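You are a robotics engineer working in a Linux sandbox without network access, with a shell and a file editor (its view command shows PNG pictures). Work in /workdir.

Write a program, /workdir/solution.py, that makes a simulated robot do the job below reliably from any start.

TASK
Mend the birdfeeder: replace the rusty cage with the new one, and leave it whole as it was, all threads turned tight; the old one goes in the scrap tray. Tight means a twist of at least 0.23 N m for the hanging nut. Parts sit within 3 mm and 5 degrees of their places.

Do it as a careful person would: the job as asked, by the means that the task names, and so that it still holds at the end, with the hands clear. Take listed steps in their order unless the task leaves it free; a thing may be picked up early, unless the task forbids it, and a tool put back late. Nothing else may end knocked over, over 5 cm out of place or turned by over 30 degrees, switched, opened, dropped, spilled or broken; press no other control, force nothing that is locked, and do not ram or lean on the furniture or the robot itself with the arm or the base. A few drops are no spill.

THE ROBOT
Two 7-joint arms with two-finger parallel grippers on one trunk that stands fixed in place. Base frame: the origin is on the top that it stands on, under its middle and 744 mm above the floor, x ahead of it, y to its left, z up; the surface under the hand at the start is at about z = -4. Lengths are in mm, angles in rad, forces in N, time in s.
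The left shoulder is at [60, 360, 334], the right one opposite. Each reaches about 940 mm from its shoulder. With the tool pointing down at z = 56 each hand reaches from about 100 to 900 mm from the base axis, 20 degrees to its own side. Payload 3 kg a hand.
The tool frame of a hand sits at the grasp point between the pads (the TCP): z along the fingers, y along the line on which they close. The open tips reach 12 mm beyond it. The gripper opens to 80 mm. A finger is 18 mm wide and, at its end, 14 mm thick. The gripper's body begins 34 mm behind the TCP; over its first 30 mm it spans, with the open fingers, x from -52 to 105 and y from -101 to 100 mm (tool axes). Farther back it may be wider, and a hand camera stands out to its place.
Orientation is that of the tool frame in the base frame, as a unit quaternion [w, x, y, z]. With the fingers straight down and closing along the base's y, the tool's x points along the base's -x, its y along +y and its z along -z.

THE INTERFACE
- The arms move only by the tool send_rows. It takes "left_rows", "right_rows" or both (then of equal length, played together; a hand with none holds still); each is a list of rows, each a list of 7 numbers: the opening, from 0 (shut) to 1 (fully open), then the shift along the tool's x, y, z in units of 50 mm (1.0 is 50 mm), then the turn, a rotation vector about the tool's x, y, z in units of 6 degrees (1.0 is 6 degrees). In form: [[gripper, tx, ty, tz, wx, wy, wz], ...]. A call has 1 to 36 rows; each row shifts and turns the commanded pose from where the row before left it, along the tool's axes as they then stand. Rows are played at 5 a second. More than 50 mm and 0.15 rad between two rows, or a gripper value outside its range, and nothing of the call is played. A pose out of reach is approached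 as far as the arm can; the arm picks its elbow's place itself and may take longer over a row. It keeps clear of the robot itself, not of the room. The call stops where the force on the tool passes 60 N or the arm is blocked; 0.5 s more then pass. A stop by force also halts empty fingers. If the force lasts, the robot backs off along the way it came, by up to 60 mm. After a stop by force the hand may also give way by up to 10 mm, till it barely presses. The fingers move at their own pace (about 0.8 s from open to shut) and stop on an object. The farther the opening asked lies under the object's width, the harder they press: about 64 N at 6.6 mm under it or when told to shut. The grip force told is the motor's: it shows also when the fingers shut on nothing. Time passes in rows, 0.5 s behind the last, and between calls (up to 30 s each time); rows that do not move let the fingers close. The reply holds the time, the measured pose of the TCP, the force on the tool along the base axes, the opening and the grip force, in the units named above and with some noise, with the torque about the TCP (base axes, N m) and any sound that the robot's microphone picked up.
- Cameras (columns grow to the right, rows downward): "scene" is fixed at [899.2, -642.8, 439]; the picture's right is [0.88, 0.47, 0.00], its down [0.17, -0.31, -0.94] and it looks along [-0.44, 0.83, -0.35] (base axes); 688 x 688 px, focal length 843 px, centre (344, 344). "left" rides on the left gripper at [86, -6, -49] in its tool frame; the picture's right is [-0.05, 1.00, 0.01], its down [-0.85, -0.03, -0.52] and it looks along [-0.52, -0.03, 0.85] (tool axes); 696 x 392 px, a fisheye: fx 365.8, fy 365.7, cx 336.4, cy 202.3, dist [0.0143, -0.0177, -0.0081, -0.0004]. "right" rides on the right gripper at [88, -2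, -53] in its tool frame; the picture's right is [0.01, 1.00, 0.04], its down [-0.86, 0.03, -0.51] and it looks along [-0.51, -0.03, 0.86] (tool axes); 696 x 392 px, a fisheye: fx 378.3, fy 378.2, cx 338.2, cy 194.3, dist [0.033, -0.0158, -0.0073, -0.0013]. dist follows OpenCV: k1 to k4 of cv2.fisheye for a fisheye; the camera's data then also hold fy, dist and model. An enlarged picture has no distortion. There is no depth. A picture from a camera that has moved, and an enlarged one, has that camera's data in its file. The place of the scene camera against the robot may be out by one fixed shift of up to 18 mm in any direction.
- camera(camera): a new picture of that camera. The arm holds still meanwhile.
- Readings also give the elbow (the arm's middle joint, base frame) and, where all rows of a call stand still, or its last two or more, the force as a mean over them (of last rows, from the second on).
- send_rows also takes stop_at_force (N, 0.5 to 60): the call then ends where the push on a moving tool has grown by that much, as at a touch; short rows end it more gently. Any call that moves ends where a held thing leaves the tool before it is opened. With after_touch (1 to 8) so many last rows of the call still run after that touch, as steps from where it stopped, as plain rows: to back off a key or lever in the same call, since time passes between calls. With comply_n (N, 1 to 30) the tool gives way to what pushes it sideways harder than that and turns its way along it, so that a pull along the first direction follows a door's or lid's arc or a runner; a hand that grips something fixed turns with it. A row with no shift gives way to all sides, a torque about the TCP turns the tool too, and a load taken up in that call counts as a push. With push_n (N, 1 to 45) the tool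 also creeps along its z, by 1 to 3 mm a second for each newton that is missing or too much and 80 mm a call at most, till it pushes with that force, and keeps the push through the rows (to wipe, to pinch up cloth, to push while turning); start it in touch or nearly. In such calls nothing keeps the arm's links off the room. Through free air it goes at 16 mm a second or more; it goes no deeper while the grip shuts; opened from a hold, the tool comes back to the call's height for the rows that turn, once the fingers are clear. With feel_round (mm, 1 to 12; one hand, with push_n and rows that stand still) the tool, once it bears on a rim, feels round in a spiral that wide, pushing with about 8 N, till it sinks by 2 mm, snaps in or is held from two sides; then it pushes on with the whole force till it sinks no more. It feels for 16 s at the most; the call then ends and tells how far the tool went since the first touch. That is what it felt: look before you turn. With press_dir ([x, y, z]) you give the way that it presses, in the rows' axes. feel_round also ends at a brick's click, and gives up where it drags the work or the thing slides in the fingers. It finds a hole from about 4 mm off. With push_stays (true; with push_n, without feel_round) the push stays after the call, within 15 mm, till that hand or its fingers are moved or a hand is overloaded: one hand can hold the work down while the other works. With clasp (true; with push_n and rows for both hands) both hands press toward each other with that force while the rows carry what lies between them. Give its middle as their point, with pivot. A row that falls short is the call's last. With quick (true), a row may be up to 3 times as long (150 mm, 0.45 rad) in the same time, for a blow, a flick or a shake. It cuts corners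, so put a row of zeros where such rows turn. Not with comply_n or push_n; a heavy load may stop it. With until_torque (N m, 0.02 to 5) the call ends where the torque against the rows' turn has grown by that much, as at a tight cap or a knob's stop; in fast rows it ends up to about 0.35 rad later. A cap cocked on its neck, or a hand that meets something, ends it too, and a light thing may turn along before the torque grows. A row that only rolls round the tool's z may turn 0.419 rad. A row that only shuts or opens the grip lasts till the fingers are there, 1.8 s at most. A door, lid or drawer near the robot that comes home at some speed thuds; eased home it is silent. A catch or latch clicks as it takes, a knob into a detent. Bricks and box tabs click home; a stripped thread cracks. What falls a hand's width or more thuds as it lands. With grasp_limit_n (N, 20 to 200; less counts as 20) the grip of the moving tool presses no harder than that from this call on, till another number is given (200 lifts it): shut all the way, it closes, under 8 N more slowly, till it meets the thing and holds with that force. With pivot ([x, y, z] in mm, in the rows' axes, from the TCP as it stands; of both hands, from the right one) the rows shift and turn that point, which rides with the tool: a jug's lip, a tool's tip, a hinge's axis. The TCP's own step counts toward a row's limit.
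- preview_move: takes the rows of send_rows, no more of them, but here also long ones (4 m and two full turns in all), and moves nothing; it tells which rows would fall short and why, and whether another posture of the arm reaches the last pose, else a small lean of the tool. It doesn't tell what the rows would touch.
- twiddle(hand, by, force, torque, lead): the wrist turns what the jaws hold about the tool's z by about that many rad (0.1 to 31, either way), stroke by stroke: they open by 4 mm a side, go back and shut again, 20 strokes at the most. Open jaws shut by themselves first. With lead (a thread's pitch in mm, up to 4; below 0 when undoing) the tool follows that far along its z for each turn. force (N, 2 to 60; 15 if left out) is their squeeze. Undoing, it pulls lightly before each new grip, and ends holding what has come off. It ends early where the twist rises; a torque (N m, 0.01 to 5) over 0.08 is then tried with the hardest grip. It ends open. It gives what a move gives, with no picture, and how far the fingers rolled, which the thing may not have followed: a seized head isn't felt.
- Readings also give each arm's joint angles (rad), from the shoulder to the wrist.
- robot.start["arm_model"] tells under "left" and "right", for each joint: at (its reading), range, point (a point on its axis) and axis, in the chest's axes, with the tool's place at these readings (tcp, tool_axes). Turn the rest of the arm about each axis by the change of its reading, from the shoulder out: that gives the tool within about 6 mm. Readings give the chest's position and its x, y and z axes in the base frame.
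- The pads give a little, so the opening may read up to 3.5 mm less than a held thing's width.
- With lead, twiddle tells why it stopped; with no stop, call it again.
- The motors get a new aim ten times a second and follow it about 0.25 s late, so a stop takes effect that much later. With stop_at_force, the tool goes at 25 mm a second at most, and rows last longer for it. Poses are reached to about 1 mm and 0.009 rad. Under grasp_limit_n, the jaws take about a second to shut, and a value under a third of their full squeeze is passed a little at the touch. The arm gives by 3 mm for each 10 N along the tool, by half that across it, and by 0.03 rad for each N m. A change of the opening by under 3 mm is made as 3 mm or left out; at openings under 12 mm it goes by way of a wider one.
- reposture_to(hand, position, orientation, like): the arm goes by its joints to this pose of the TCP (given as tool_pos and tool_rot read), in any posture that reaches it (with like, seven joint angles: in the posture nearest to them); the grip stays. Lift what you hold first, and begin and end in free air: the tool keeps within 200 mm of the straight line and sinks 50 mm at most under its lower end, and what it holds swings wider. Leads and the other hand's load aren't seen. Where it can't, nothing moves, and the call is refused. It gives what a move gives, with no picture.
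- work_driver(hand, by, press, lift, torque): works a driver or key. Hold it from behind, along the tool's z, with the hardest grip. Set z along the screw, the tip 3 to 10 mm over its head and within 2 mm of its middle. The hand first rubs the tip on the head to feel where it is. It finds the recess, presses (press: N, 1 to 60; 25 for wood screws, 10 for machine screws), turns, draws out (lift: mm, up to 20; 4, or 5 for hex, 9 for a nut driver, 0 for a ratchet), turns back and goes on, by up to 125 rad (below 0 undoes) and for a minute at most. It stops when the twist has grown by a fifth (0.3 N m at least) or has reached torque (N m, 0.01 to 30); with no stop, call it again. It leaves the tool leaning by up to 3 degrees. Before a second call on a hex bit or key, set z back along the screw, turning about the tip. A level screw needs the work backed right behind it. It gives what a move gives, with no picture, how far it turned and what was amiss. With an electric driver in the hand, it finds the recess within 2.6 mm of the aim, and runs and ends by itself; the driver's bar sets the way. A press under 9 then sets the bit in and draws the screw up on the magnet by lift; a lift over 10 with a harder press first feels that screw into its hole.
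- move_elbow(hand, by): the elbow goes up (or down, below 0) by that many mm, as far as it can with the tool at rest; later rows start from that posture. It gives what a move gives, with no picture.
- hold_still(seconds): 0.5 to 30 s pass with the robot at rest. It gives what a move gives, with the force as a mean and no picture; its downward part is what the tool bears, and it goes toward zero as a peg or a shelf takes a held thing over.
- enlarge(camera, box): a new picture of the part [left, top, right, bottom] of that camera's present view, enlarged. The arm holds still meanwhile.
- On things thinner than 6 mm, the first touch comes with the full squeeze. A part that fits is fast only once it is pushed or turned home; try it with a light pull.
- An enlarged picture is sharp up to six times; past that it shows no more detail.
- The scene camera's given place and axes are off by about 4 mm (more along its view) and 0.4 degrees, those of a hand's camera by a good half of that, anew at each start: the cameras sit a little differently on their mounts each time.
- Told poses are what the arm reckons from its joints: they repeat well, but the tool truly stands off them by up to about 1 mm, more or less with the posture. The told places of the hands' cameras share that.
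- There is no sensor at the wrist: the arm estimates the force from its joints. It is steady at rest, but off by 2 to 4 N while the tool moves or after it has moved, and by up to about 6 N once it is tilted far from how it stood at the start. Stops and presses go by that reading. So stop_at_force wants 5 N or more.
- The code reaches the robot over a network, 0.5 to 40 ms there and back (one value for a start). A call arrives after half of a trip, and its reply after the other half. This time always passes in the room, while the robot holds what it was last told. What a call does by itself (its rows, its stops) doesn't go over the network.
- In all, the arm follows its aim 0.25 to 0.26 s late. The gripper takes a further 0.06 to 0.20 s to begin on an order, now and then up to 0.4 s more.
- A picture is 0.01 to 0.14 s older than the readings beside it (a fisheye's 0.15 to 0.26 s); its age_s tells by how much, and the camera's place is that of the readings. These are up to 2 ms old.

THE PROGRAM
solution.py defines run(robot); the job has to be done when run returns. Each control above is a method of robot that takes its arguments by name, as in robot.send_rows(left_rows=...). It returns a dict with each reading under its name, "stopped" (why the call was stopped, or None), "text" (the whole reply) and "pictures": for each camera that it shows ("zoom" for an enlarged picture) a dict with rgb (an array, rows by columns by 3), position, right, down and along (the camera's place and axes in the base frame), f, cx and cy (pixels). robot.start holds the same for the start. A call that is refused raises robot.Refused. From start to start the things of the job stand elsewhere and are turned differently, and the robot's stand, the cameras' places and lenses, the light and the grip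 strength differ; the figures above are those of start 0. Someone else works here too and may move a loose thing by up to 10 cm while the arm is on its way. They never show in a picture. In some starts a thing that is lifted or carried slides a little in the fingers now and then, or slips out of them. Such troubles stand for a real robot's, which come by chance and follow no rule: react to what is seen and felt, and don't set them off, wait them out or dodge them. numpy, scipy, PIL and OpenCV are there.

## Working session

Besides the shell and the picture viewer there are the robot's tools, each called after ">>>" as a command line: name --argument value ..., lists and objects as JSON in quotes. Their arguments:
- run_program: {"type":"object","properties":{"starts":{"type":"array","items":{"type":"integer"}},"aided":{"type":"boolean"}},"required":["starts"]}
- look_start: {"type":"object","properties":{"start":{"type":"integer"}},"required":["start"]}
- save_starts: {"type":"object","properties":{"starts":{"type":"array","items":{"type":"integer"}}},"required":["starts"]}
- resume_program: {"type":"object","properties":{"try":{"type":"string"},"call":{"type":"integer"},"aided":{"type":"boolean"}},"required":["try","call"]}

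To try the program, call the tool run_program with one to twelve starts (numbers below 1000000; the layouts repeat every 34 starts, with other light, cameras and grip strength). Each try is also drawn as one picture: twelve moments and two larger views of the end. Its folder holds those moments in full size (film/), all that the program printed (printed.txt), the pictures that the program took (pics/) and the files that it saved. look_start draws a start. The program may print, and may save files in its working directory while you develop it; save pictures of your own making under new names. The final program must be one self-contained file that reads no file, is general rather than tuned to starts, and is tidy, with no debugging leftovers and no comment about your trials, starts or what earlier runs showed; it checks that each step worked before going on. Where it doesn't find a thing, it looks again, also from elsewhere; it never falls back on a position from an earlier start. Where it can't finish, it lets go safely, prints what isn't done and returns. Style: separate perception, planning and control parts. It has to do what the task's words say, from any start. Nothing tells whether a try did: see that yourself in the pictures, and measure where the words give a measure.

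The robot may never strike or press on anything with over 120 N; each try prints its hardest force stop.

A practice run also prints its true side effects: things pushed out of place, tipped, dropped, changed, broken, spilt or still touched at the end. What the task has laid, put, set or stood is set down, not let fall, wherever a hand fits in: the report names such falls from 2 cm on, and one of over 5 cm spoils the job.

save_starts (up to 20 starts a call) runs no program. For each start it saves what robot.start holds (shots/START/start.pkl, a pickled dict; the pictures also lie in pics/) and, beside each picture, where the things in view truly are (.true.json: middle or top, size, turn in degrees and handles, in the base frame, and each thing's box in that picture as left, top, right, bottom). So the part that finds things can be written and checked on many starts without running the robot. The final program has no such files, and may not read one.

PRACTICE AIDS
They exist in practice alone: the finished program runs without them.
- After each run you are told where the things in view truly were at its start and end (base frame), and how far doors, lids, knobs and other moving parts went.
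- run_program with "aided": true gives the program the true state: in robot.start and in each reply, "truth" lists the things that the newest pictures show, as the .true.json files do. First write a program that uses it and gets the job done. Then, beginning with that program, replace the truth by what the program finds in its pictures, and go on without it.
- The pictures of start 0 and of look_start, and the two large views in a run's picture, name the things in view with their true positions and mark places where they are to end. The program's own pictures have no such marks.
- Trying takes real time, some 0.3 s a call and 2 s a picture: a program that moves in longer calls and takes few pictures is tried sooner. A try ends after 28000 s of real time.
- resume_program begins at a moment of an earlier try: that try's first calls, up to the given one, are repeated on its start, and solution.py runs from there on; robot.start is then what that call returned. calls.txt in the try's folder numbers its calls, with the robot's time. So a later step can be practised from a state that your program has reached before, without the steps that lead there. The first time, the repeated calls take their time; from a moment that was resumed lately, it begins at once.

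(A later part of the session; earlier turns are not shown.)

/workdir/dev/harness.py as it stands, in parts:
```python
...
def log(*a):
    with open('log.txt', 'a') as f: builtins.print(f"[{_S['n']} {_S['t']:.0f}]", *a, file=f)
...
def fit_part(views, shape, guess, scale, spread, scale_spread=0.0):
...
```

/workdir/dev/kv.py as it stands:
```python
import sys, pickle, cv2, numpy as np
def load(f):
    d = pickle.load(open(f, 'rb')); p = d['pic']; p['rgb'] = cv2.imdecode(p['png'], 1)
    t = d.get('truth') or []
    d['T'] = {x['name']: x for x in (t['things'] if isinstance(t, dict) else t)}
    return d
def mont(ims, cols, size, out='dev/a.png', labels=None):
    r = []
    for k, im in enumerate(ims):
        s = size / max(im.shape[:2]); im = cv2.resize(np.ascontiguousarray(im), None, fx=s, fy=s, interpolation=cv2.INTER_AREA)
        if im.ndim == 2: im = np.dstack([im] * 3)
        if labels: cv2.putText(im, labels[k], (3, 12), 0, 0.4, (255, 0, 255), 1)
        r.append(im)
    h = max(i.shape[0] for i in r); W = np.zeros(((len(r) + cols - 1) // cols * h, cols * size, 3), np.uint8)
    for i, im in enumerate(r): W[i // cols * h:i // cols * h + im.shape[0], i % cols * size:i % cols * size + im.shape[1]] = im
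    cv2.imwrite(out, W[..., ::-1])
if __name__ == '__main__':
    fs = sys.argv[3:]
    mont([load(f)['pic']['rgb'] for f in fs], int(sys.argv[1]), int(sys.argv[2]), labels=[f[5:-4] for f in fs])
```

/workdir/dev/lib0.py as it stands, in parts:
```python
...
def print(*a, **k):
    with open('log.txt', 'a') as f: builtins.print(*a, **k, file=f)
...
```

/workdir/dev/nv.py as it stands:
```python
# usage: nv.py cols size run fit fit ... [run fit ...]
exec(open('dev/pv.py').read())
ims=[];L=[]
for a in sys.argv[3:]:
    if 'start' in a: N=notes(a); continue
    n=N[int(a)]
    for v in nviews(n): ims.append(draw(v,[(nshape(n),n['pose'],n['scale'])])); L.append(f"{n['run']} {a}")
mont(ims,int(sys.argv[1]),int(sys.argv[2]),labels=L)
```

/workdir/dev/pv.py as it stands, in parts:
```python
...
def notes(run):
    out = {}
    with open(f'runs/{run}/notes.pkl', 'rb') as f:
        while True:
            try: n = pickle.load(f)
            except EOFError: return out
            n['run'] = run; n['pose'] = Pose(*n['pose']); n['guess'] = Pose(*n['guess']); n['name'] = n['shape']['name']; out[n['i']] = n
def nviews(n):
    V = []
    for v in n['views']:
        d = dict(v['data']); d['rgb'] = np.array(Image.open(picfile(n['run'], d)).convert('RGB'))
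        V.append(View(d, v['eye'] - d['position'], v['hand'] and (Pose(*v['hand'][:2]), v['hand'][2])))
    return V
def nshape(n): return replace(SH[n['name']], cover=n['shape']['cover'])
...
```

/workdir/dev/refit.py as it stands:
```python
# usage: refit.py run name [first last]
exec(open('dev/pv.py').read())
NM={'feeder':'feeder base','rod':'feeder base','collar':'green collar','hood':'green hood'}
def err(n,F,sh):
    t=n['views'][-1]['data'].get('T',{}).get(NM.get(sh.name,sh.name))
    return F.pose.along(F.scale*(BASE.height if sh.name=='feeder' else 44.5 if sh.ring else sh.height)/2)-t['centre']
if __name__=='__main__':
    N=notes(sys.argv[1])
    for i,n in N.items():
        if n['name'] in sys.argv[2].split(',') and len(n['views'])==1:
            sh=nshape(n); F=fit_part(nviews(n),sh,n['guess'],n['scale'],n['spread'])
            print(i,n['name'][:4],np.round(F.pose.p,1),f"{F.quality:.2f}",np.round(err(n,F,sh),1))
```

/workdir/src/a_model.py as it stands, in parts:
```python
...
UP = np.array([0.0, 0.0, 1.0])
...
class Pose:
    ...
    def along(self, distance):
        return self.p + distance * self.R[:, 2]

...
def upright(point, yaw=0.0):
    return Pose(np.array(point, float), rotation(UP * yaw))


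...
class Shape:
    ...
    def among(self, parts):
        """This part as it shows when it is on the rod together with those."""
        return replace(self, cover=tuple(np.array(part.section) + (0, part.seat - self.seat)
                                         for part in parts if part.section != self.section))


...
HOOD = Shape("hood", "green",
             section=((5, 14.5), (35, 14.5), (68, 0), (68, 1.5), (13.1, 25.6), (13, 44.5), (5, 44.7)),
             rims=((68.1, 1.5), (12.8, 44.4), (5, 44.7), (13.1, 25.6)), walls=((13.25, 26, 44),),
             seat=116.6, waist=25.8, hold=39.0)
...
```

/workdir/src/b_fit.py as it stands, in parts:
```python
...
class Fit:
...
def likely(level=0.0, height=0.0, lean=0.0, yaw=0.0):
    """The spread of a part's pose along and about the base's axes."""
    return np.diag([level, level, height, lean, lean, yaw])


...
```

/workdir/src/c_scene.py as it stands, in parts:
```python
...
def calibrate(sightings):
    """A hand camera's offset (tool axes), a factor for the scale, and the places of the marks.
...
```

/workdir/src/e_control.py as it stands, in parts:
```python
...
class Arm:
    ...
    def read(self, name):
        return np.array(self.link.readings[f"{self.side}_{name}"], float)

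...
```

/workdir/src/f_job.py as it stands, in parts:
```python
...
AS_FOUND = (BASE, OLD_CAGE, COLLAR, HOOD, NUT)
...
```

```bash
cd /workdir; for k in 0 2 3 4 5 6 8 14; do echo "== $k $(grep '< calibrate' runs/013_start$k/log.txt | cut -d'{' -f1 | cut -d']' -f2-) $(grep '< calibrate' runs/013_start$k/log.txt | grep -o 'size.*')"; grep "< grip_eye\|> tighten_nut" runs/013_start$k/log.txt | head -80| awk '{printf "%s ", ($4=="tighten_nut"?"\n T":sprintf("%.1f",$5))}' | cut -c1-150; echo; grep "< lower" runs/013_start$k/log.txt | awk '{printf "%s ", $5}'; echo; done
```

```text
== 0  < calibrate [-1.   3.  -0.4] 1.0068 [483.8  41.5 129.6 483.7  41.4 178. ] 0.17  size': [149.0, 149.0, 182.0], 'yaw': 104.0, 'tilt': 0, 'foot_top_z': [4.0, 187.0]}
0.8 1.4 1.9 2.2 2.9 3.6 4.1 4.5 5.2 5.7 6.0 6.4 6.0 
 T 5.9 5.6 5.0 4.3 4.0 3.5 3.0 2.5 1.9 1.5 0.7 0.5 

-0.55 0.49 -0.41 0.08 0.83 0.14 42.02 0.63 0.87 -1.31 
== 2  < calibrate [4.8 0.6 0.4] 0.9972 [491.3  91.3 111.5 491.3  91.2 153.2] 0.41  size': [133.0, 133.0, 162.0], 'yaw': 81.0, 'tilt': 0, 'foot_top_z': [0.0, 162.0]}
-0.5 -0.3 0.3 1.0 1.4 2.0 2.5 2.8 3.4 3.6 4.3 4.8 4.7 4.6 4.4 4.8 4.6 4.5 4.5 4.5 4.7 4.5 4.6 4.9 4.7 4.4 4.6 4.7 4.2 4.7 4.5 4.7 4.4 4.8 4.7 4.6 4.4 


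== 3  < calibrate [0.6 0.  1.3] 0.9974 [532.  112.2 119.6 532.  112.2 165.9] 0.25  size': [144.0, 144.0, 176.0], 'yaw': 42.0, 'tilt': 0, 'foot_top_z': [-1.0, 174.0]}
0.6 1.5 1.9 2.6 3.1 3.5 4.0 4.6 4.9 4.8 4.9 4.6 4.6 4.6 4.6 4.7 4.5 4.8 5.0 4.6 4.6 4.8 4.9 4.8 4.7 4.8 4.7 4.7 4.8 4.6 4.7 4.8 4.7 4.5 4.8 4.8 4.6 4.
 T 4.9 4.3 4.0 3.2 2.9 2.3 1.8 1.3 0.7 0.1 

-1.05 0.9 -0.27 0.26 0.74 0.15 -0.14 -3.04 
== 4  < calibrate [-0.4  2.7 -1.5] 0.9989 [571.9  47.8 121.  571.9  47.7 167. ] 0.23  size': [142.0, 142.0, 173.0], 'yaw': 62.0, 'tilt': 0, 'foot_top_z': [2.0, 175.0]}
0.9 1.8 2.2 2.5 3.1 3.5 4.3 4.6 5.1 5.8 6.2 6.9 7.4 7.4 7.2 
 T 6.5 7.2 6.7 6.3 5.6 5.2 4.6 4.0 3.6 3.0 2.7 1.8 1.6 1.1 0.4 

-0.53 0.7 -0.43 0.31 0.79 -0.1 0.36 -0.34 
== 5  < calibrate [-0.4 -0.2 -1.8] 1.0098 [542.4 -39.9 115.2 542.4 -40.  157.8] 0.13  size': [132.0, 132.0, 161.0], 'yaw': 104.0, 'tilt': 0, 'foot_top_z': [5.0, 165.0]}
1.6 1.6 1.9 2.6 2.9 3.5 4.0 4.4 5.1 5.1 5.1 5.2 
 T 4.8 4.9 4.1 3.8 3.2 2.7 2.1 1.9 1.0 1.1 0.4 

-0.3 0.17 -0.1 0.34 0.39 0.35 0.19 -2.0 
== 6  < calibrate [ 3.6  2.  -2.8] 0.9943 [560.   80.9 121.7 560.   81.  165.9] 0.34  size': [141.0, 141.0, 172.0], 'yaw': 80.0, 'tilt': 0, 'foot_top_z': [3.0, 175.0]}
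0.3 0.4 0.9 1.3 2.0 2.4 3.0 3.3 3.9 4.5 4.9 5.4 6.0 6.3 7.0 7.0 7.0 
 T 6.4 6.6 5.9 5.5 5.2 4.4 4.2 3.4 3.0 2.8 1.9 1.8 1.0 0.4 

-1.83 -0.49 -0.76 -0.07 -0.32 0.33 0.02 -0.24 
== 8  < calibrate [-0.4 -0.5 -3.3] 0.9863 [504.4  52.3 124.8 504.3  52.3 172.8] 0.19  size': [149.0, 149.0, 182.0], 'yaw': 71.0, 'tilt': 0, 'foot_top_z': [-1.0, 181.0]}
0.3 1.1 1.6 2.3 2.6 3.5 3.8 4.5 4.9 5.7 6.2 6.3 6.5 6.3 
 T 5.6 5.7 5.3 4.7 4.2 3.7 3.1 2.9 2.1 1.6 1.1 0.6 0.3 

-1.56 0.32 -0.53 0.05 0.62 0.31 0.83 -0.17 
== 14  < calibrate [0.2 0.3 4.5] 0.9994 [482.5 105.7 108.7 482.6 105.8 148.2] 0.33  size': [128.0, 128.0, 156.0], 'yaw': 55.0, 'tilt': 0, 'foot_top_z': [2.0, 158.0]}
-0.4 -0.1 0.5 0.8 1.4 1.9 2.3 2.6 3.2 3.6 4.2 4.6 4.4 4.3 4.4 4.6 4.3 4.6 4.3 4.5 4.5 4.3 4.5 4.7 4.5 4.5 4.4 4.2 4.6 4.4 4.6 4.3 4.2 4.7 4.5 4.3 4.5 
```

```bash
cd /workdir && cat > dev/tq.py <<'P'
import sys,re,ast
for run in sys.argv[1:]:
    L=open(f'runs/{run}/log.txt').read(); m=re.findall(r'\[(\d+) \d+\] > tighten_nut',L)
    if not m: continue
    out=[]
    for l in open(f'runs/{run}/moves.txt'):
        n,t,side,rows=l.split()[:4]
        if int(n)>int(m[0]) and "'push_n': 45" in l:
            v=[ast.literal_eval(x) for x in re.findall(r'\[[^\]]*\]',l)]
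            out.append(('|' if rows!='1' else '')+f"{v[2][2]*100:.0f}")
    print(run,' '.join(out))
P
python3 dev/tq.py 013_start{0,3,4,5,6,8}
```

```text
013_start0 |2 3 -9 -11 -1 -10 -7 -14 -3 1 7 -5 -1 -13 -1 -5 -6 -5 -7 -6 -6 -9 -9 -8 -20 -13 -9 -5 |13 7 1 4 7 3 8 6 -6 -5 -12 -12 -12 -12 -7 -1 2 -4 1 1 -9 -6 -7 -8 -3 -3 -2 |8 0 5 4 8 18 12 20 22 22 51 50 61 71
013_start3 |1 -5 -4 -3 -2 -4 8 -1 7 -6 10 1 -3 0 -6 2 -12 -4 -3 5 1 1 -9 -7 -3 -4 -10 0 |-6 5 7 -6 0 13 9 3 12 -10 -10 -5 2 -4 -11 0 0 -6 -19 0 -4 -2 1 2 17 13 30 |6 30 57 58
013_start4 |2 -16 -4 -8 -5 -8 0 -2 -8 -1 5 -13 5 -9 -4 3 -11 -4 -12 -4 -4 -3 -4 -17 -1 -10 -5 0 |0 -7 10 -8 1 -6 5 0 15 3 -12 -11 -7 -5 -10 21 -3 6 -8 5 -3 -9 -7 -8 -6 -9 5 |-6 -9 5 12 4 8 20 21 41 34 37 42 61 59
013_start5 |-17 -23 -20 -16 -10 2 0 5 -3 -4 2 -2 0 -1 -7 -4 -10 -13 -13 -12 0 -7 -11 -1 -3 -11 -10 -10 |-10 -6 -7 -14 -8 -6 -4 -5 -14 -13 -8 -7 -14 -11 -13 -9 -14 0 -12 -10 -17 -9 -13 -19 -12 -4 -9 |-7 -7 -7 -5 -9 -1 -6 -5 -11 2 4 21 21 23 32 31 40 36 28 30 37 44 47 42 41 53
013_start6 |-2 -3 -7 6 4 1 1 4 -1 -3 -4 -1 -4 -6 -3 -10 -4 -2 -5 -15 -11 -10 -7 -8 -12 2 -4 -1 |0 5 3 5 7 -9 -4 -7 -8 0 -7 -1 -3 12 18 15 26 35 53 49 41 40 43 39 51
013_start8 |4 0 -3 14 -9 23 0 14 11 24 -7 3 4 14 4 0 1 -12 1 12 7 8 -4 1 -3 5 16 3 |15 10 1 19 9 1 2 10 4 -8 -4 14 -9 -1 -5 -11 5 2 7 0 -4 -13 15 4 -10 2 -4 |10 26 4 9 -3 6 18 11 18 6 -9 4 -1 8 4 5 12 19 4 -2 -10 5 19 34 46 51 43 |8 73 74
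```

```bash
cd /workdir && grep -n "! fit_on" -B14 -A12 runs/013_start0/log.txt | cut -c1-140; echo; grep -n "has left" -m1 -B9 -A18 runs/013_start3/log.txt | cut -c1-140
```

```text
195-[406 521]    fit99 hanging nut v2 [585.1 -84.6   3.7] lean 0.0 q 0.72 err [ 1.1 -0.6 -1.1] tilt 0 yaw 2 by 105.0
196-[406 521] > fit_on
197-[406 521] > pick hood
198-[411 529]    fit100 hood v1 [548.6 216.5   4.6] lean 0.0 q 0.96 err [-0.4  0.5  0.4] tilt 0
199-[415 533]    fit101 hood v1 [548.2 216.5   4.8] lean 0.0 q 0.87 err [-0.8  0.5  0.6] tilt 0
200-[417 536] > find_rod
201-[421 539]    truth green hood [549.0, 216.0, 28.0] -> [487.0, 184.0, 232.0] tilt 0
202-[421 539]    fit102 feeder base v1 [483.1  42.6   5.2] lean 0.0 q 0.58 err [1.1 2.6 1.5] tilt 0
203-[421 539] > lower
204-[423 542] > check_hold
205-[425 542]    truth green hood [487.0, 184.0, 232.0] -> [483.0, 43.0, 211.0] tilt 0
206-[425 542]    fit103 hood v1 [482.7  43.1 188.6] lean 0.4 q 0.87 err [-0.4  0.1  1.4] tilt 0
207-[425 542]    fit104 hood v1 [482.7  43.1 188.6] lean 0.4 q 0.87 err [-0.4  0.1  1.4] tilt 0
208-[432 552] < lower 42.02
209:[432 552] ! fit_on Trouble('the hood does not go down to its seat')
210-[432 552] ! work Trouble('the hood does not go down to its seat')
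211-[432 552] > work
212-[433 553] > set_down
213-[433 553] > lower
214-[436 558] > check_hold
215-[438 559]    truth green hood [483.0, 43.0, 211.0] -> [516.0, 372.0, 43.0] tilt 1
216-[438 559]    fit105 hood v1 [515.1 372.5  20.5] lean 0.3 q 0.87 err [-0.8  0.4  1.4] tilt 1
217-[438 559]    fit106 hood v1 [515.1 372.5  20.5] lean 0.3 q 0.87 err [-0.8  0.4  1.4] tilt 1
218-[441 563] < lower 0.63
219-[441 563] > let_go
220-[445 566]    fit107 hood v1 [516.7 371.4   5.3] lean 0.5 q 0.99 err [0.5 0.4 1.1] tilt 0
221-[445 566] > survey

351-[959 1261]    fit149 rusty cage v2 [ 340.2 -186.8    2.3] lean 0.0 q 0.66 err [ 0.2 -0.8 -0.8] tilt 0
352-[959 1261]    fit150 hood v2 [645.8 275.3  -3.7] lean 0.0 q 0.88 err [ 0.8 -0.7 -2.7] tilt 0
353-[959 1261]    fit151 hanging nut v2 [492.8   2.   -2.4] lean 0.0 q 0.70 err [-0.2 -2.  -1.1] tilt 0 yaw 0 by 59.0
354-[959 1261] > fit_on
355-[959 1261] > pick hood
356-[964 1270]    fit152 hood v1 [645.1 275.9  -0. ] lean 0.0 q 0.99 err [ 0.1 -0.1  0.9] tilt 0
357-[968 1274]    fit153 hood v1 [645.  276.   -0.1] lean 0.0 q 0.94 err [ 0.  -0.   0.8] tilt 0
358-[970 1277] > find_rod
359-[971 1279]    text ['heard: thud', 'stopped in row 5 (left hand): the held thing left the tool; the commanded pose is now the measured o
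360:[971 1279] ! find_rod Trouble('the hood has left the fingers')
361-[971 1279] ! fit_on Trouble('the hood has left the fingers')
362-[971 1279] ! work Trouble('the hood has left the fingers')
363-[971 1279] > work
364-[972 1281] > survey
365-[978 1286]    fit154 feeder base v2 [480.7 141.6  -4.8] lean 0.0 q 0.71 err [-0.3 -0.4 -2.9] tilt 0
366-[978 1286]    fit155 rusty cage v2 [ 340.2 -186.5    2.6] lean 0.0 q 0.67 err [ 0.2 -0.5 -0.5] tilt 0
367-[978 1286]    fit156 hood v2 [647.2 274.4  -3.5] lean 0.0 q 0.89 err [ 1.2 -0.6 -2.5] tilt 0
368-[978 1286]    fit157 hood v2 [616.3 267.4  -0.8] lean 0.0 q 0.41 err [-29.7  -7.6   0.2] tilt 0
369-[978 1286]    fit158 hood v2 [493.6 118.3  11.3] lean 0.0 q 0.44 err [-152.4 -156.7   12.3] tilt 0
370-[978 1286]    fit159 hanging nut v2 [492.8   2.2  -2.2] lean 0.0 q 0.69 err [-0.2 -1.8 -0.8] tilt 0 yaw 1 by 59.0
371-[978 1286] > fit_on
372-[978 1286] > pick hood
373-[983 1295]    fit160 hood v1 [646.3 275.3  -0.1] lean 0.0 q 1.01 err [0.3 0.3 0.9] tilt 0
374-[987 1299]    fit161 hood v1 [646.2 275.1  -0.1] lean 0.0 q 0.94 err [0.2 0.1 0.9] tilt 0
375-[989 1302] > find_rod
376-[993 1308]    truth green hood [646.0, 275.0, 22.0] -> [489.0, 281.0, 341.0] tilt 0
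377-[993 1308]    fit162 feeder base v1 [480.7 142.7  -0.2] lean 0.0 q 0.53 err [-0.3  0.7  1.7] tilt 0
378-[993 1308] > lower
```

```bash
cd /workdir && python3 dev/nv.py 3 400 013_start0 102 013_start3 162 154; grep -E "^(969|970|971|972) " runs/013_start3/moves.txt | cut -c1-150; grep -E "^(427|428|429|430|431|432) " runs/013_start0/moves.txt | cut -c1-170; for k in 0 3 4 5 6 8; do grep -h "> find_rod" -A4 runs/013_start$k/log.txt | grep -E "fit[0-9]+ (feeder|rod)" | sed 's/.* q //; s/tilt.*//' | tr '\n' ' '; echo; done
```

```text
969 1275.9 left 2 {} [647.3, 277.8, 42.4] [0.6, -2.8, 1.2] [0.35, -0.09, -0.38] 26.4 41.0 None
970 1277.4 left 5 {} [646.9, 277.5, 55.2] [1.2, -2.3, -1.4] [0.19, 0.14, -0.42] 26.4 40.8 None
971 1279.0 left 8 {} [647.2, 278.3, 233.4] [-2.0, -2.8, -0.2] [0.35, -0.11, -0.32] 0.0 29.9 stopped in row 5 (left hand): the held thing left the tool
972 1280.7 left 2 {} [647.3, 278.2, 233.4] [-1.0, -2.8, -0.6] [0.26, -0.04, -0.28] 80.1 0.1 None
427 546.0 left 11 {'stop_at_force': 6} [485.2, 43.0, 214.8] [-3.1, -1.3, 1.7] [0.36, -0.14, 0.06] 27.3 64.1 stopped in row 10 (left hand): the force on the tool changed b
428 546.9 left 2 {} [485.5, 44.1, 214.8] [-3.2, -3.1, 3.4] [0.28, -0.08, 0.25] 27.3 63.4 None
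429 548.4 left 36 {'stop_at_force': 6} [485.4, 43.7, 214.6] [-3.1, -1.6, 2.7] [0.28, -0.19, 0.21] 27.3 63.7 stopped in row 5 (left hand): the force on the tool changed by
430 549.3 left 2 {} [485.6, 44.3, 215.1] [-3.1, -3.1, 3.4] [0.24, -0.09, 0.24] 27.3 64.1 None
431 550.7 left 36 {'stop_at_force': 6} [485.9, 44.1, 215.3] [-1.9, -2.3, 2.1] [0.19, -0.06, 0.05] 27.3 64.3 stopped in row 4 (left hand): the force on the tool changed by
432 551.6 left 2 {} [486.0, 44.2, 215.3] [-1.6, -1.9, 2.8] [0.16, -0.05, 0.07] 27.3 64.1 None
0.87 err [1.6 1.7 1.5]  0.82 err [ 0.4 -0.6  1.5]  0.58 err [1.1 2.6 1.5]  0.61 err [0.3 1.3 1.5]  0.68 err [1.1 0.2 1.5]  
0.77 err [0.2 1.3 1.7]  0.71 err [-0.  -0.8  1.7]  0.53 err [-0.3  0.7  1.7]  0.65 err [ 1.2 -0.1  1.7]  
0.96 err [-0.2  0.6  0.6]  0.81 err [-0.1  0.   0.6]  0.68 err [0.3 0.4 0.6]  0.61 err [0.  0.5 0.6]  
0.88 err [0.2 1.4 1. ]  0.75 err [0.1 1.3 1. ]  0.66 err [0.1 1.3 1. ]  0.59 err [0.5 0.2 1. ]  
0.84 err [0.8 0.5 1.6]  0.76 err [ 0.7 -1.2  1.6]  0.61 err [-0.1  0.8  1.6]  0.62 err [ 0.9 -0.5  1.6]  
0.87 err [-0.3  1.5  1.8]  0.83 err [-0.4 -1.3  1.8]  0.62 err [-0.9  0.3  1.8]  0.63 err [0.1 0.4 1.8]  
```

View /workdir/dev/a.png

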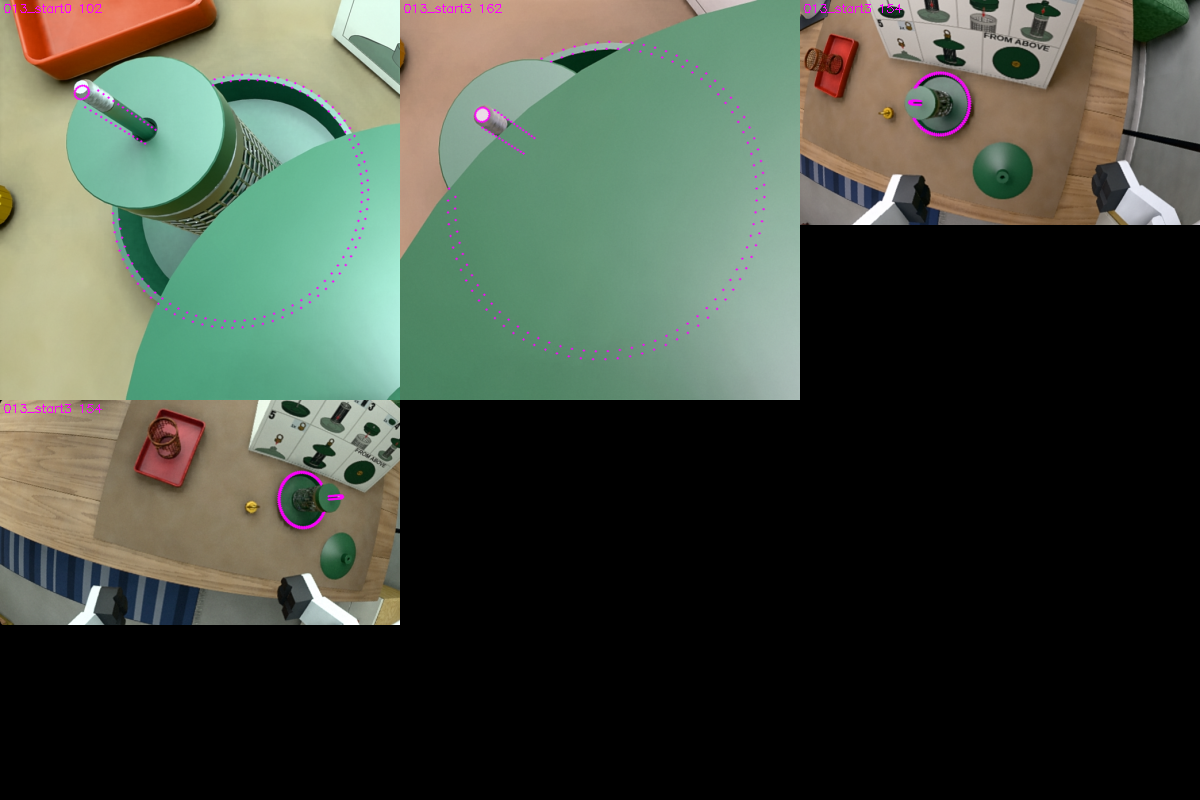

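```bash
cd /workdir && cat > dev/t7.py <<'P'
exec(open('dev/pv.py').read())
for k in (0,2,3,4,5,6,8,14):
    N=notes(f'013_start{k}'); I=[i for i in N if N[i]['name']=='hood'][:5]
    T=N[I[0]]['views'][0]['data']['T']; b=T['feeder base']
    nut=[(nviews(N[i+1])[0],N[i+1]['pose'].p) for i in I if N[i+1]['q']>.45]
    V=[nviews(N[i])[0] for i in I]; s=N[I[0]]['scale']
    print(k,'true',b['size'][2],b['foot_top_z'],T['green hood']['foot_top_z'],T['hanging nut']['foot_top_z'][0],end=' ')
    for sh in (replace(HOOD, rims=HOOD.rims[:1], walls=()),HOOD):
        F=[fit_part([v],sh.among(AS_FOUND),N[i]['guess'],s,N[i]['spread']) for v,i in zip(V,I)]
        o,f,(h,n),m=calibrate([[(v,x.pose.p) for v,x in zip(V,F)],nut])
        print(f"| H {s*f*171.1:.1f} floor {h[2]-s*f*HOOD.seat:.1f} hood {h[2]:.1f} nut {n[2]:.1f} m {m:.2f} q {min(x.quality for x in F):.2f}",end=' ')
    print()
P
python3 dev/t7.py
```

```text
0 true 182.0 [4.0, 187.0] [129.0, 176.0] 178.0 | H 182.5 floor 5.2 hood 129.6 nut 178.0 m 0.17 q 0.97 | H 182.6 floor 5.1 hood 129.5 nut 178.0 m 0.17 q 0.86 
2 true 162.0 [0.0, 162.0] [110.0, 153.0] 153.0 | H 161.4 floor 1.5 hood 111.5 nut 153.2 m 0.41 q 0.98 | H 161.4 floor 1.5 hood 111.5 nut 153.2 m 0.38 q 0.91 
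3 true 176.0 [-1.0, 174.0] [119.0, 164.0] 166.0 | H 175.8 floor -0.2 hood 119.6 nut 165.9 m 0.25 q 0.91 | H 175.9 floor -0.5 hood 119.4 nut 166.0 m 0.24 q 0.85 
4 true 173.0 [2.0, 175.0] [120.0, 166.0] 167.0 | H 173.2 floor 3.0 hood 121.0 nut 167.0 m 0.23 q 0.96 | H 173.2 floor 2.9 hood 120.9 nut 167.0 m 0.23 q 0.86 
5 true 161.0 [5.0, 165.0] [114.0, 156.0] 158.0 | H 160.8 floor 5.6 hood 115.2 nut 157.8 m 0.13 q 0.94 | H 160.8 floor 5.5 hood 115.1 nut 157.8 m 0.13 q 0.87 
6 true 172.0 [3.0, 175.0] [121.0, 166.0] 166.0 | H 171.6 floor 4.8 hood 121.7 nut 165.9 m 0.34 q 0.96 | H 171.7 floor 4.5 hood 121.5 nut 165.9 m 0.31 q 0.83 
8 true 182.0 [-1.0, 181.0] [124.0, 171.0] 172.0 | H 181.8 floor 1.0 hood 124.8 nut 172.8 m 0.19 q 0.96 | H 181.8 floor 0.9 hood 124.8 nut 172.7 m 0.18 q 0.90 
14 true 156.0 [2.0, 158.0] [108.0, 149.0] 149.0 | H 155.6 floor 2.7 hood 108.7 nut 148.2 m 0.33 q 0.92 | H 155.6 floor 2.5 hood 108.6 nut 148.2 m 0.26 q 0.88 
```

```bash
cd /workdir && cat > dev/t8.py <<'P'
exec(open('dev/refit.py').read().split("if __name__")[0])
from collections import defaultdict
E=defaultdict(list)
for k in (0,3,4,5,6,8):
    N=notes(f'013_start{k}')
    for i,n in N.items():
        if len(n['views'])!=1 or n['q']<.45 or i<22: continue
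        side='R' if abs(n['views'][0]['data']['f'])>0 and np.linalg.norm(n['views'][0]['eye']-n['views'][0]['hand'][0])<200 else 'scene'
        if side=='scene': continue
        sh=nshape(n)
        if n['name']=='feeder base' and n['q']>.7:
            F=fit_part(nviews(n),sh,n['guess'],n['scale'],likely(4,3)); E['base free'].append(err(n,F,sh))
        elif n['name']=='rod':
            h=N[i-1]; V=nviews(n); F=fit_part(V,sh,upright(h['pose'].p-UP*117.8*n['scale']),n['scale'],likely(1.5)); E['rod117.8'].append(err(n,F,sh))
        else: E[n['name']+(' held' if n['views'][0]['hand'][2]<n['scale']*sh.waist+4 else '')].append(err(n,Fit(n['pose'],n['scale'],0),sh))
for k,v in E.items(): print(k,len(v),np.mean(v,0),np.std(v,0),np.abs(v).max(0))
P
python3 dev/t8.py; for k in 0 3 4 5 6 8; do grep -h "rod v1" -A7 runs/013_start$k/log.txt | grep -E "fit[0-9]+ " | sed 's/.*fit/fit/; s/\[[^]]*\] lean/lean/; s/yaw.*//' | tr '\n' ' '; echo; done
```

```text
hood 47 [0.13 0.08 0.6 ] [1.03 0.64 1.36] [4.41 1.58 4.77]
hanging nut 243 [-0.1   0.11  1.04] [0.68 0.5  0.4 ] [1.63 1.28 2.49]
hood held 40 [-0.25 -0.11  1.1 ] [0.46 0.68 0.7 ] [0.98 1.58 3.38]
hanging nut held 12 [-0.12  0.21  0.21] [0.41 0.6  0.36] [0.65 1.01 0.92]
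collar 36 [ 0.15 -0.05  0.57] [0.47 0.43 0.45] [1.11 0.79 1.33]
collar held 24 [ 0.35 -0.15  0.63] [0.37 0.76 0.75] [1.19 1.61 3.02]
rusty cage 18 [-0.08  0.17  1.38] [0.32 0.38 0.5 ] [0.98 0.73 2.19]
rusty cage held 12 [-0.12  0.32  0.67] [0.38 0.3  0.3 ] [0.56 0.81 1.46]
new cage 18 [-0.42 -0.02  1.26] [0.54 0.59 0.46] [1.94 1.13 2.03]
base free 12 [0.37 0.36 0.22] [0.57 0.86 0.56] [1.73 1.45 1.28]
new cage held 12 [-0.35 -0.05  1.2 ] [0.6  0.74 0.13] [1.07 1.12 1.36]
feeder base 7 [0.09 1.07 1.37] [0.55 0.72 0.41] [1.06 2.6  1.84]
rod117.8 6 [-0.86  0.16 -0.42] [0.35 0.53 0.44] [1.43 0.97 1.09]
fit124 rod v1 lean 0.0 q 0.68 err [1.1 0.2 1.5] tilt 0 fit125 hood v1 lean 0.0 q 0.84 err [ 6.9  1.8 -3.5] tilt 0 fit126 hanging nut v2 lean 0.4 q 0.92 err [ 0.3  0.3 -0.3] tilt 0  fit127 hanging nut v2 lean 0.3 q 0.92 err [ 0.2  0.4 -0.3] tilt 0  
fit172 rod v1 lean 0.0 q 0.65 err [ 1.2 -0.1  1.7] tilt 0 fit173 hood v1 lean 0.0 q 0.59 err [ 3.7 -7.2 -3.9] tilt 0 fit174 hanging nut v2 lean 1.1 q 0.78 err [-0.4 -0.3 -0.3] tilt 0  fit175 hanging nut v2 lean 1.6 q 0.78 err [-0.4 -0.4 -0.4] tilt 0  
fit128 rod v1 lean 0.0 q 0.61 err [0.  0.5 0.6] tilt 0 fit129 hood v1 lean 0.0 q 0.75 err [ 5.8 -1.2 -5.8] tilt 0 fit130 hanging nut v2 lean 0.6 q 0.88 err [-0.2 -0.2 -0.6] tilt 0  fit131 hanging nut v2 lean 0.6 q 0.88 err [-0.3 -0.2 -0.7] tilt 0  
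fit111 rod v1 lean 0.0 q 0.59 err [0.5 0.2 1. ] tilt 0 fit112 hood v1 lean 0.0 q 0.72 err [ 9.2 -8.4  3.8] tilt 0 fit113 hanging nut v2 lean 1.0 q 0.78 err [-0.1  0.4 -0. ] tilt 0  fit114 hanging nut v2 lean 0.9 q 0.77 err [-0.1  0.3 -0.1] tilt 0  
fit130 rod v1 lean 0.0 q 0.62 err [ 0.9 -0.5  1.6] tilt 0 fit131 hood v1 lean 0.0 q 0.86 err [-3.1 -3.7 -7.9] tilt 0 fit132 hanging nut v2 lean 2.2 q 0.76 err [ 0.3 -0.2 -0.2] tilt 1  fit133 hanging nut v2 lean 2.3 q 0.76 err [ 0.2 -0.1 -0.2] tilt 1  
fit127 rod v1 lean 0.0 q 0.63 err [0.1 0.4 1.8] tilt 0 fit128 hood v1 lean 0.0 q 0.79 err [-2.   5.  -8.6] tilt 0 fit129 hanging nut v2 lean 0.1 q 0.83 err [-0.1  0.7  1.3] tilt 0  fit130 hanging nut v2 lean 1.5 q 0.81 err [-0.1  0.7  1.6] tilt 0  
```

```bash
cd /workdir && cat > dev/slides.py <<'P'
exec(open('dev/refit.py').read().split("if __name")[0])
for run in sys.argv[1:]:
    N=notes(run); out=[]
    for i,n in N.items():
        if n['spread'].shape==(6,6) and abs(np.linalg.norm(n['spread'][:,0])-6)<1e-6 and abs(np.linalg.norm(n['spread'][:,1])-1)<1e-6:
            sh=nshape(n); h=n['scale']*sh.hold; R=n['views'][0]['hand'][1]
            d=(n['pose'].along(h)-n['guess'].along(h))@R
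            out.append(f"{n['name'][:4]} {d[0]:.0f},{d[2]:.0f} {np.degrees(n['pose'].lean):.0f}d q{n['q']:.2f}")
    print(run,' | '.join(out))
P
python3 dev/slides.py 013_start{0,3,4,5,6,8}; grep -h "truth.*->" runs/013_start{0,3,4,5,6,8}/log.txt | grep -v "tilt [0-2]$" | head; grep -h "text" runs/013_start*/log.txt | sed 's/.*text//; s/[0-9]\+/N/g' | cut -c1-130 | sort | uniq -c | sort -rn | head
```

```text
013_start0 hang -1,1 1d q0.99 | hood 0,1 2d q0.88 | coll -0,0 1d q1.00 | rust -0,1 0d q0.88 | new  -1,1 0d q0.79 | coll -0,-0 1d q1.01 | hood 1,-0 0d q0.87 | hood 1,0 0d q0.87 | hood 1,-0 0d q0.84 | hang -0,1 0d q0.92
013_start3 hang -1,1 1d q0.96 | hood 1,-0 0d q0.90 | coll -1,0 2d q0.98 | rust -0,0 1d q0.84 | new  1,-0 0d q0.86 | coll 0,0 2d q0.99 | hood -5,5 0d q0.93 | hang -1,1 2d q0.78
013_start4 hang -0,0 1d q1.00 | hood 1,-0 0d q0.93 | coll -0,0 1d q1.10 | rust 0,0 0d q0.80 | new  0,-0 0d q0.84 | coll -0,-0 2d q1.10 | hood -1,-0 0d q0.94 | hang -1,2 1d q0.88
013_start5 hang -1,0 1d q0.98 | hood 0,0 0d q0.92 | coll -0,1 1d q1.10 | rust -1,0 0d q0.85 | new  -0,1 0d q1.02 | coll 1,-1 0d q1.10 | hood -0,-0 0d q0.90 | hang -0,1 1d q0.77
013_start6 hang -0,1 1d q0.96 | hood 0,0 0d q0.85 | coll 2,-0 11d q1.03 | rust -0,1 0d q0.78 | new  -0,1 0d q0.84 | coll 1,-1 11d q1.01 | hood 1,0 0d q0.86 | hang 0,0 2d q0.76
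013_start8 hang -1,1 0d q0.97 | hood 1,-0 1d q0.90 | coll -1,1 1d q1.12 | rust -0,0 0d q0.85 | new  1,1 1d q0.79 | coll 0,-0 1d q1.08 | hood 1,0 0d q0.92 | hang 0,-1 1d q0.81
      1  ['heard: thud', 'stopped in row N (left hand): the held thing left the tool; the commanded pose is now the measured one']
```

View /workdir/runs/013_start8/film.png

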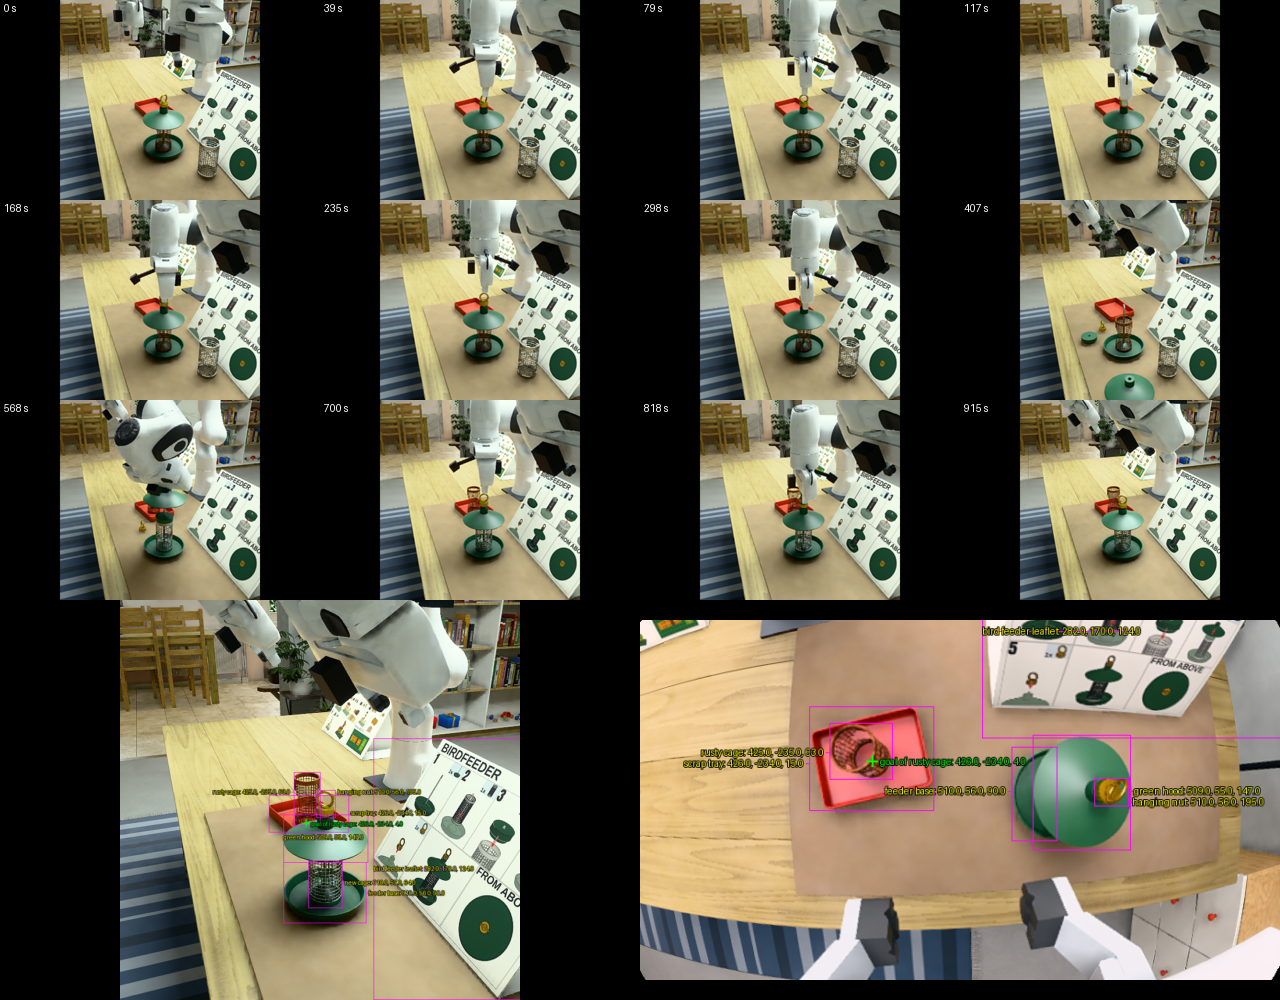

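```bash
cd /workdir && for k in 0 2 3 4 5 6 8 14; do stat -c '%y %n' runs/013_start$k/film.png runs/013_start$k/log.txt | cut -c12-19,36-; ls runs/013_start$k/pics/*.png | wc -l; done | paste - - -; du -sh runs; df -h /workdir | tail -1; cat runs/013_start3/printed.txt | tail -5; grep -E "^ *97[01]" runs/013_start3/calls.txt | cut -c1-300
```

```text
00:00:00 runs/013_start0/film.png	09:59:15 runs/013_start0/log.txt	113
00:00:00 runs/013_start2/film.png	10:56:18 runs/013_start2/log.txt	191
00:00:00 runs/013_start3/film.png	10:16:14 runs/013_start3/log.txt	159
00:00:00 runs/013_start4/film.png	10:00:53 runs/013_start4/log.txt	114
00:00:00 runs/013_start5/film.png	09:58:22 runs/013_start5/log.txt	103
00:00:00 runs/013_start6/film.png	10:03:17 runs/013_start6/log.txt	115
00:00:00 runs/013_start8/film.png	09:59:34 runs/013_start8/log.txt	111
00:00:00 runs/013_start14/film.png	10:57:04 runs/013_start14/log.txt	191
1018M	runs
/dev/vda        252G  2.5G   79G   4% /
Trouble: the hanging nut does not come up its thread.
Trouble: the hanging nut does not come up its thread.
Trouble: the hood has left the fingers.
The feeder is mended.
970 1277.4 s send_rows
971 1279.0 s send_rows
```

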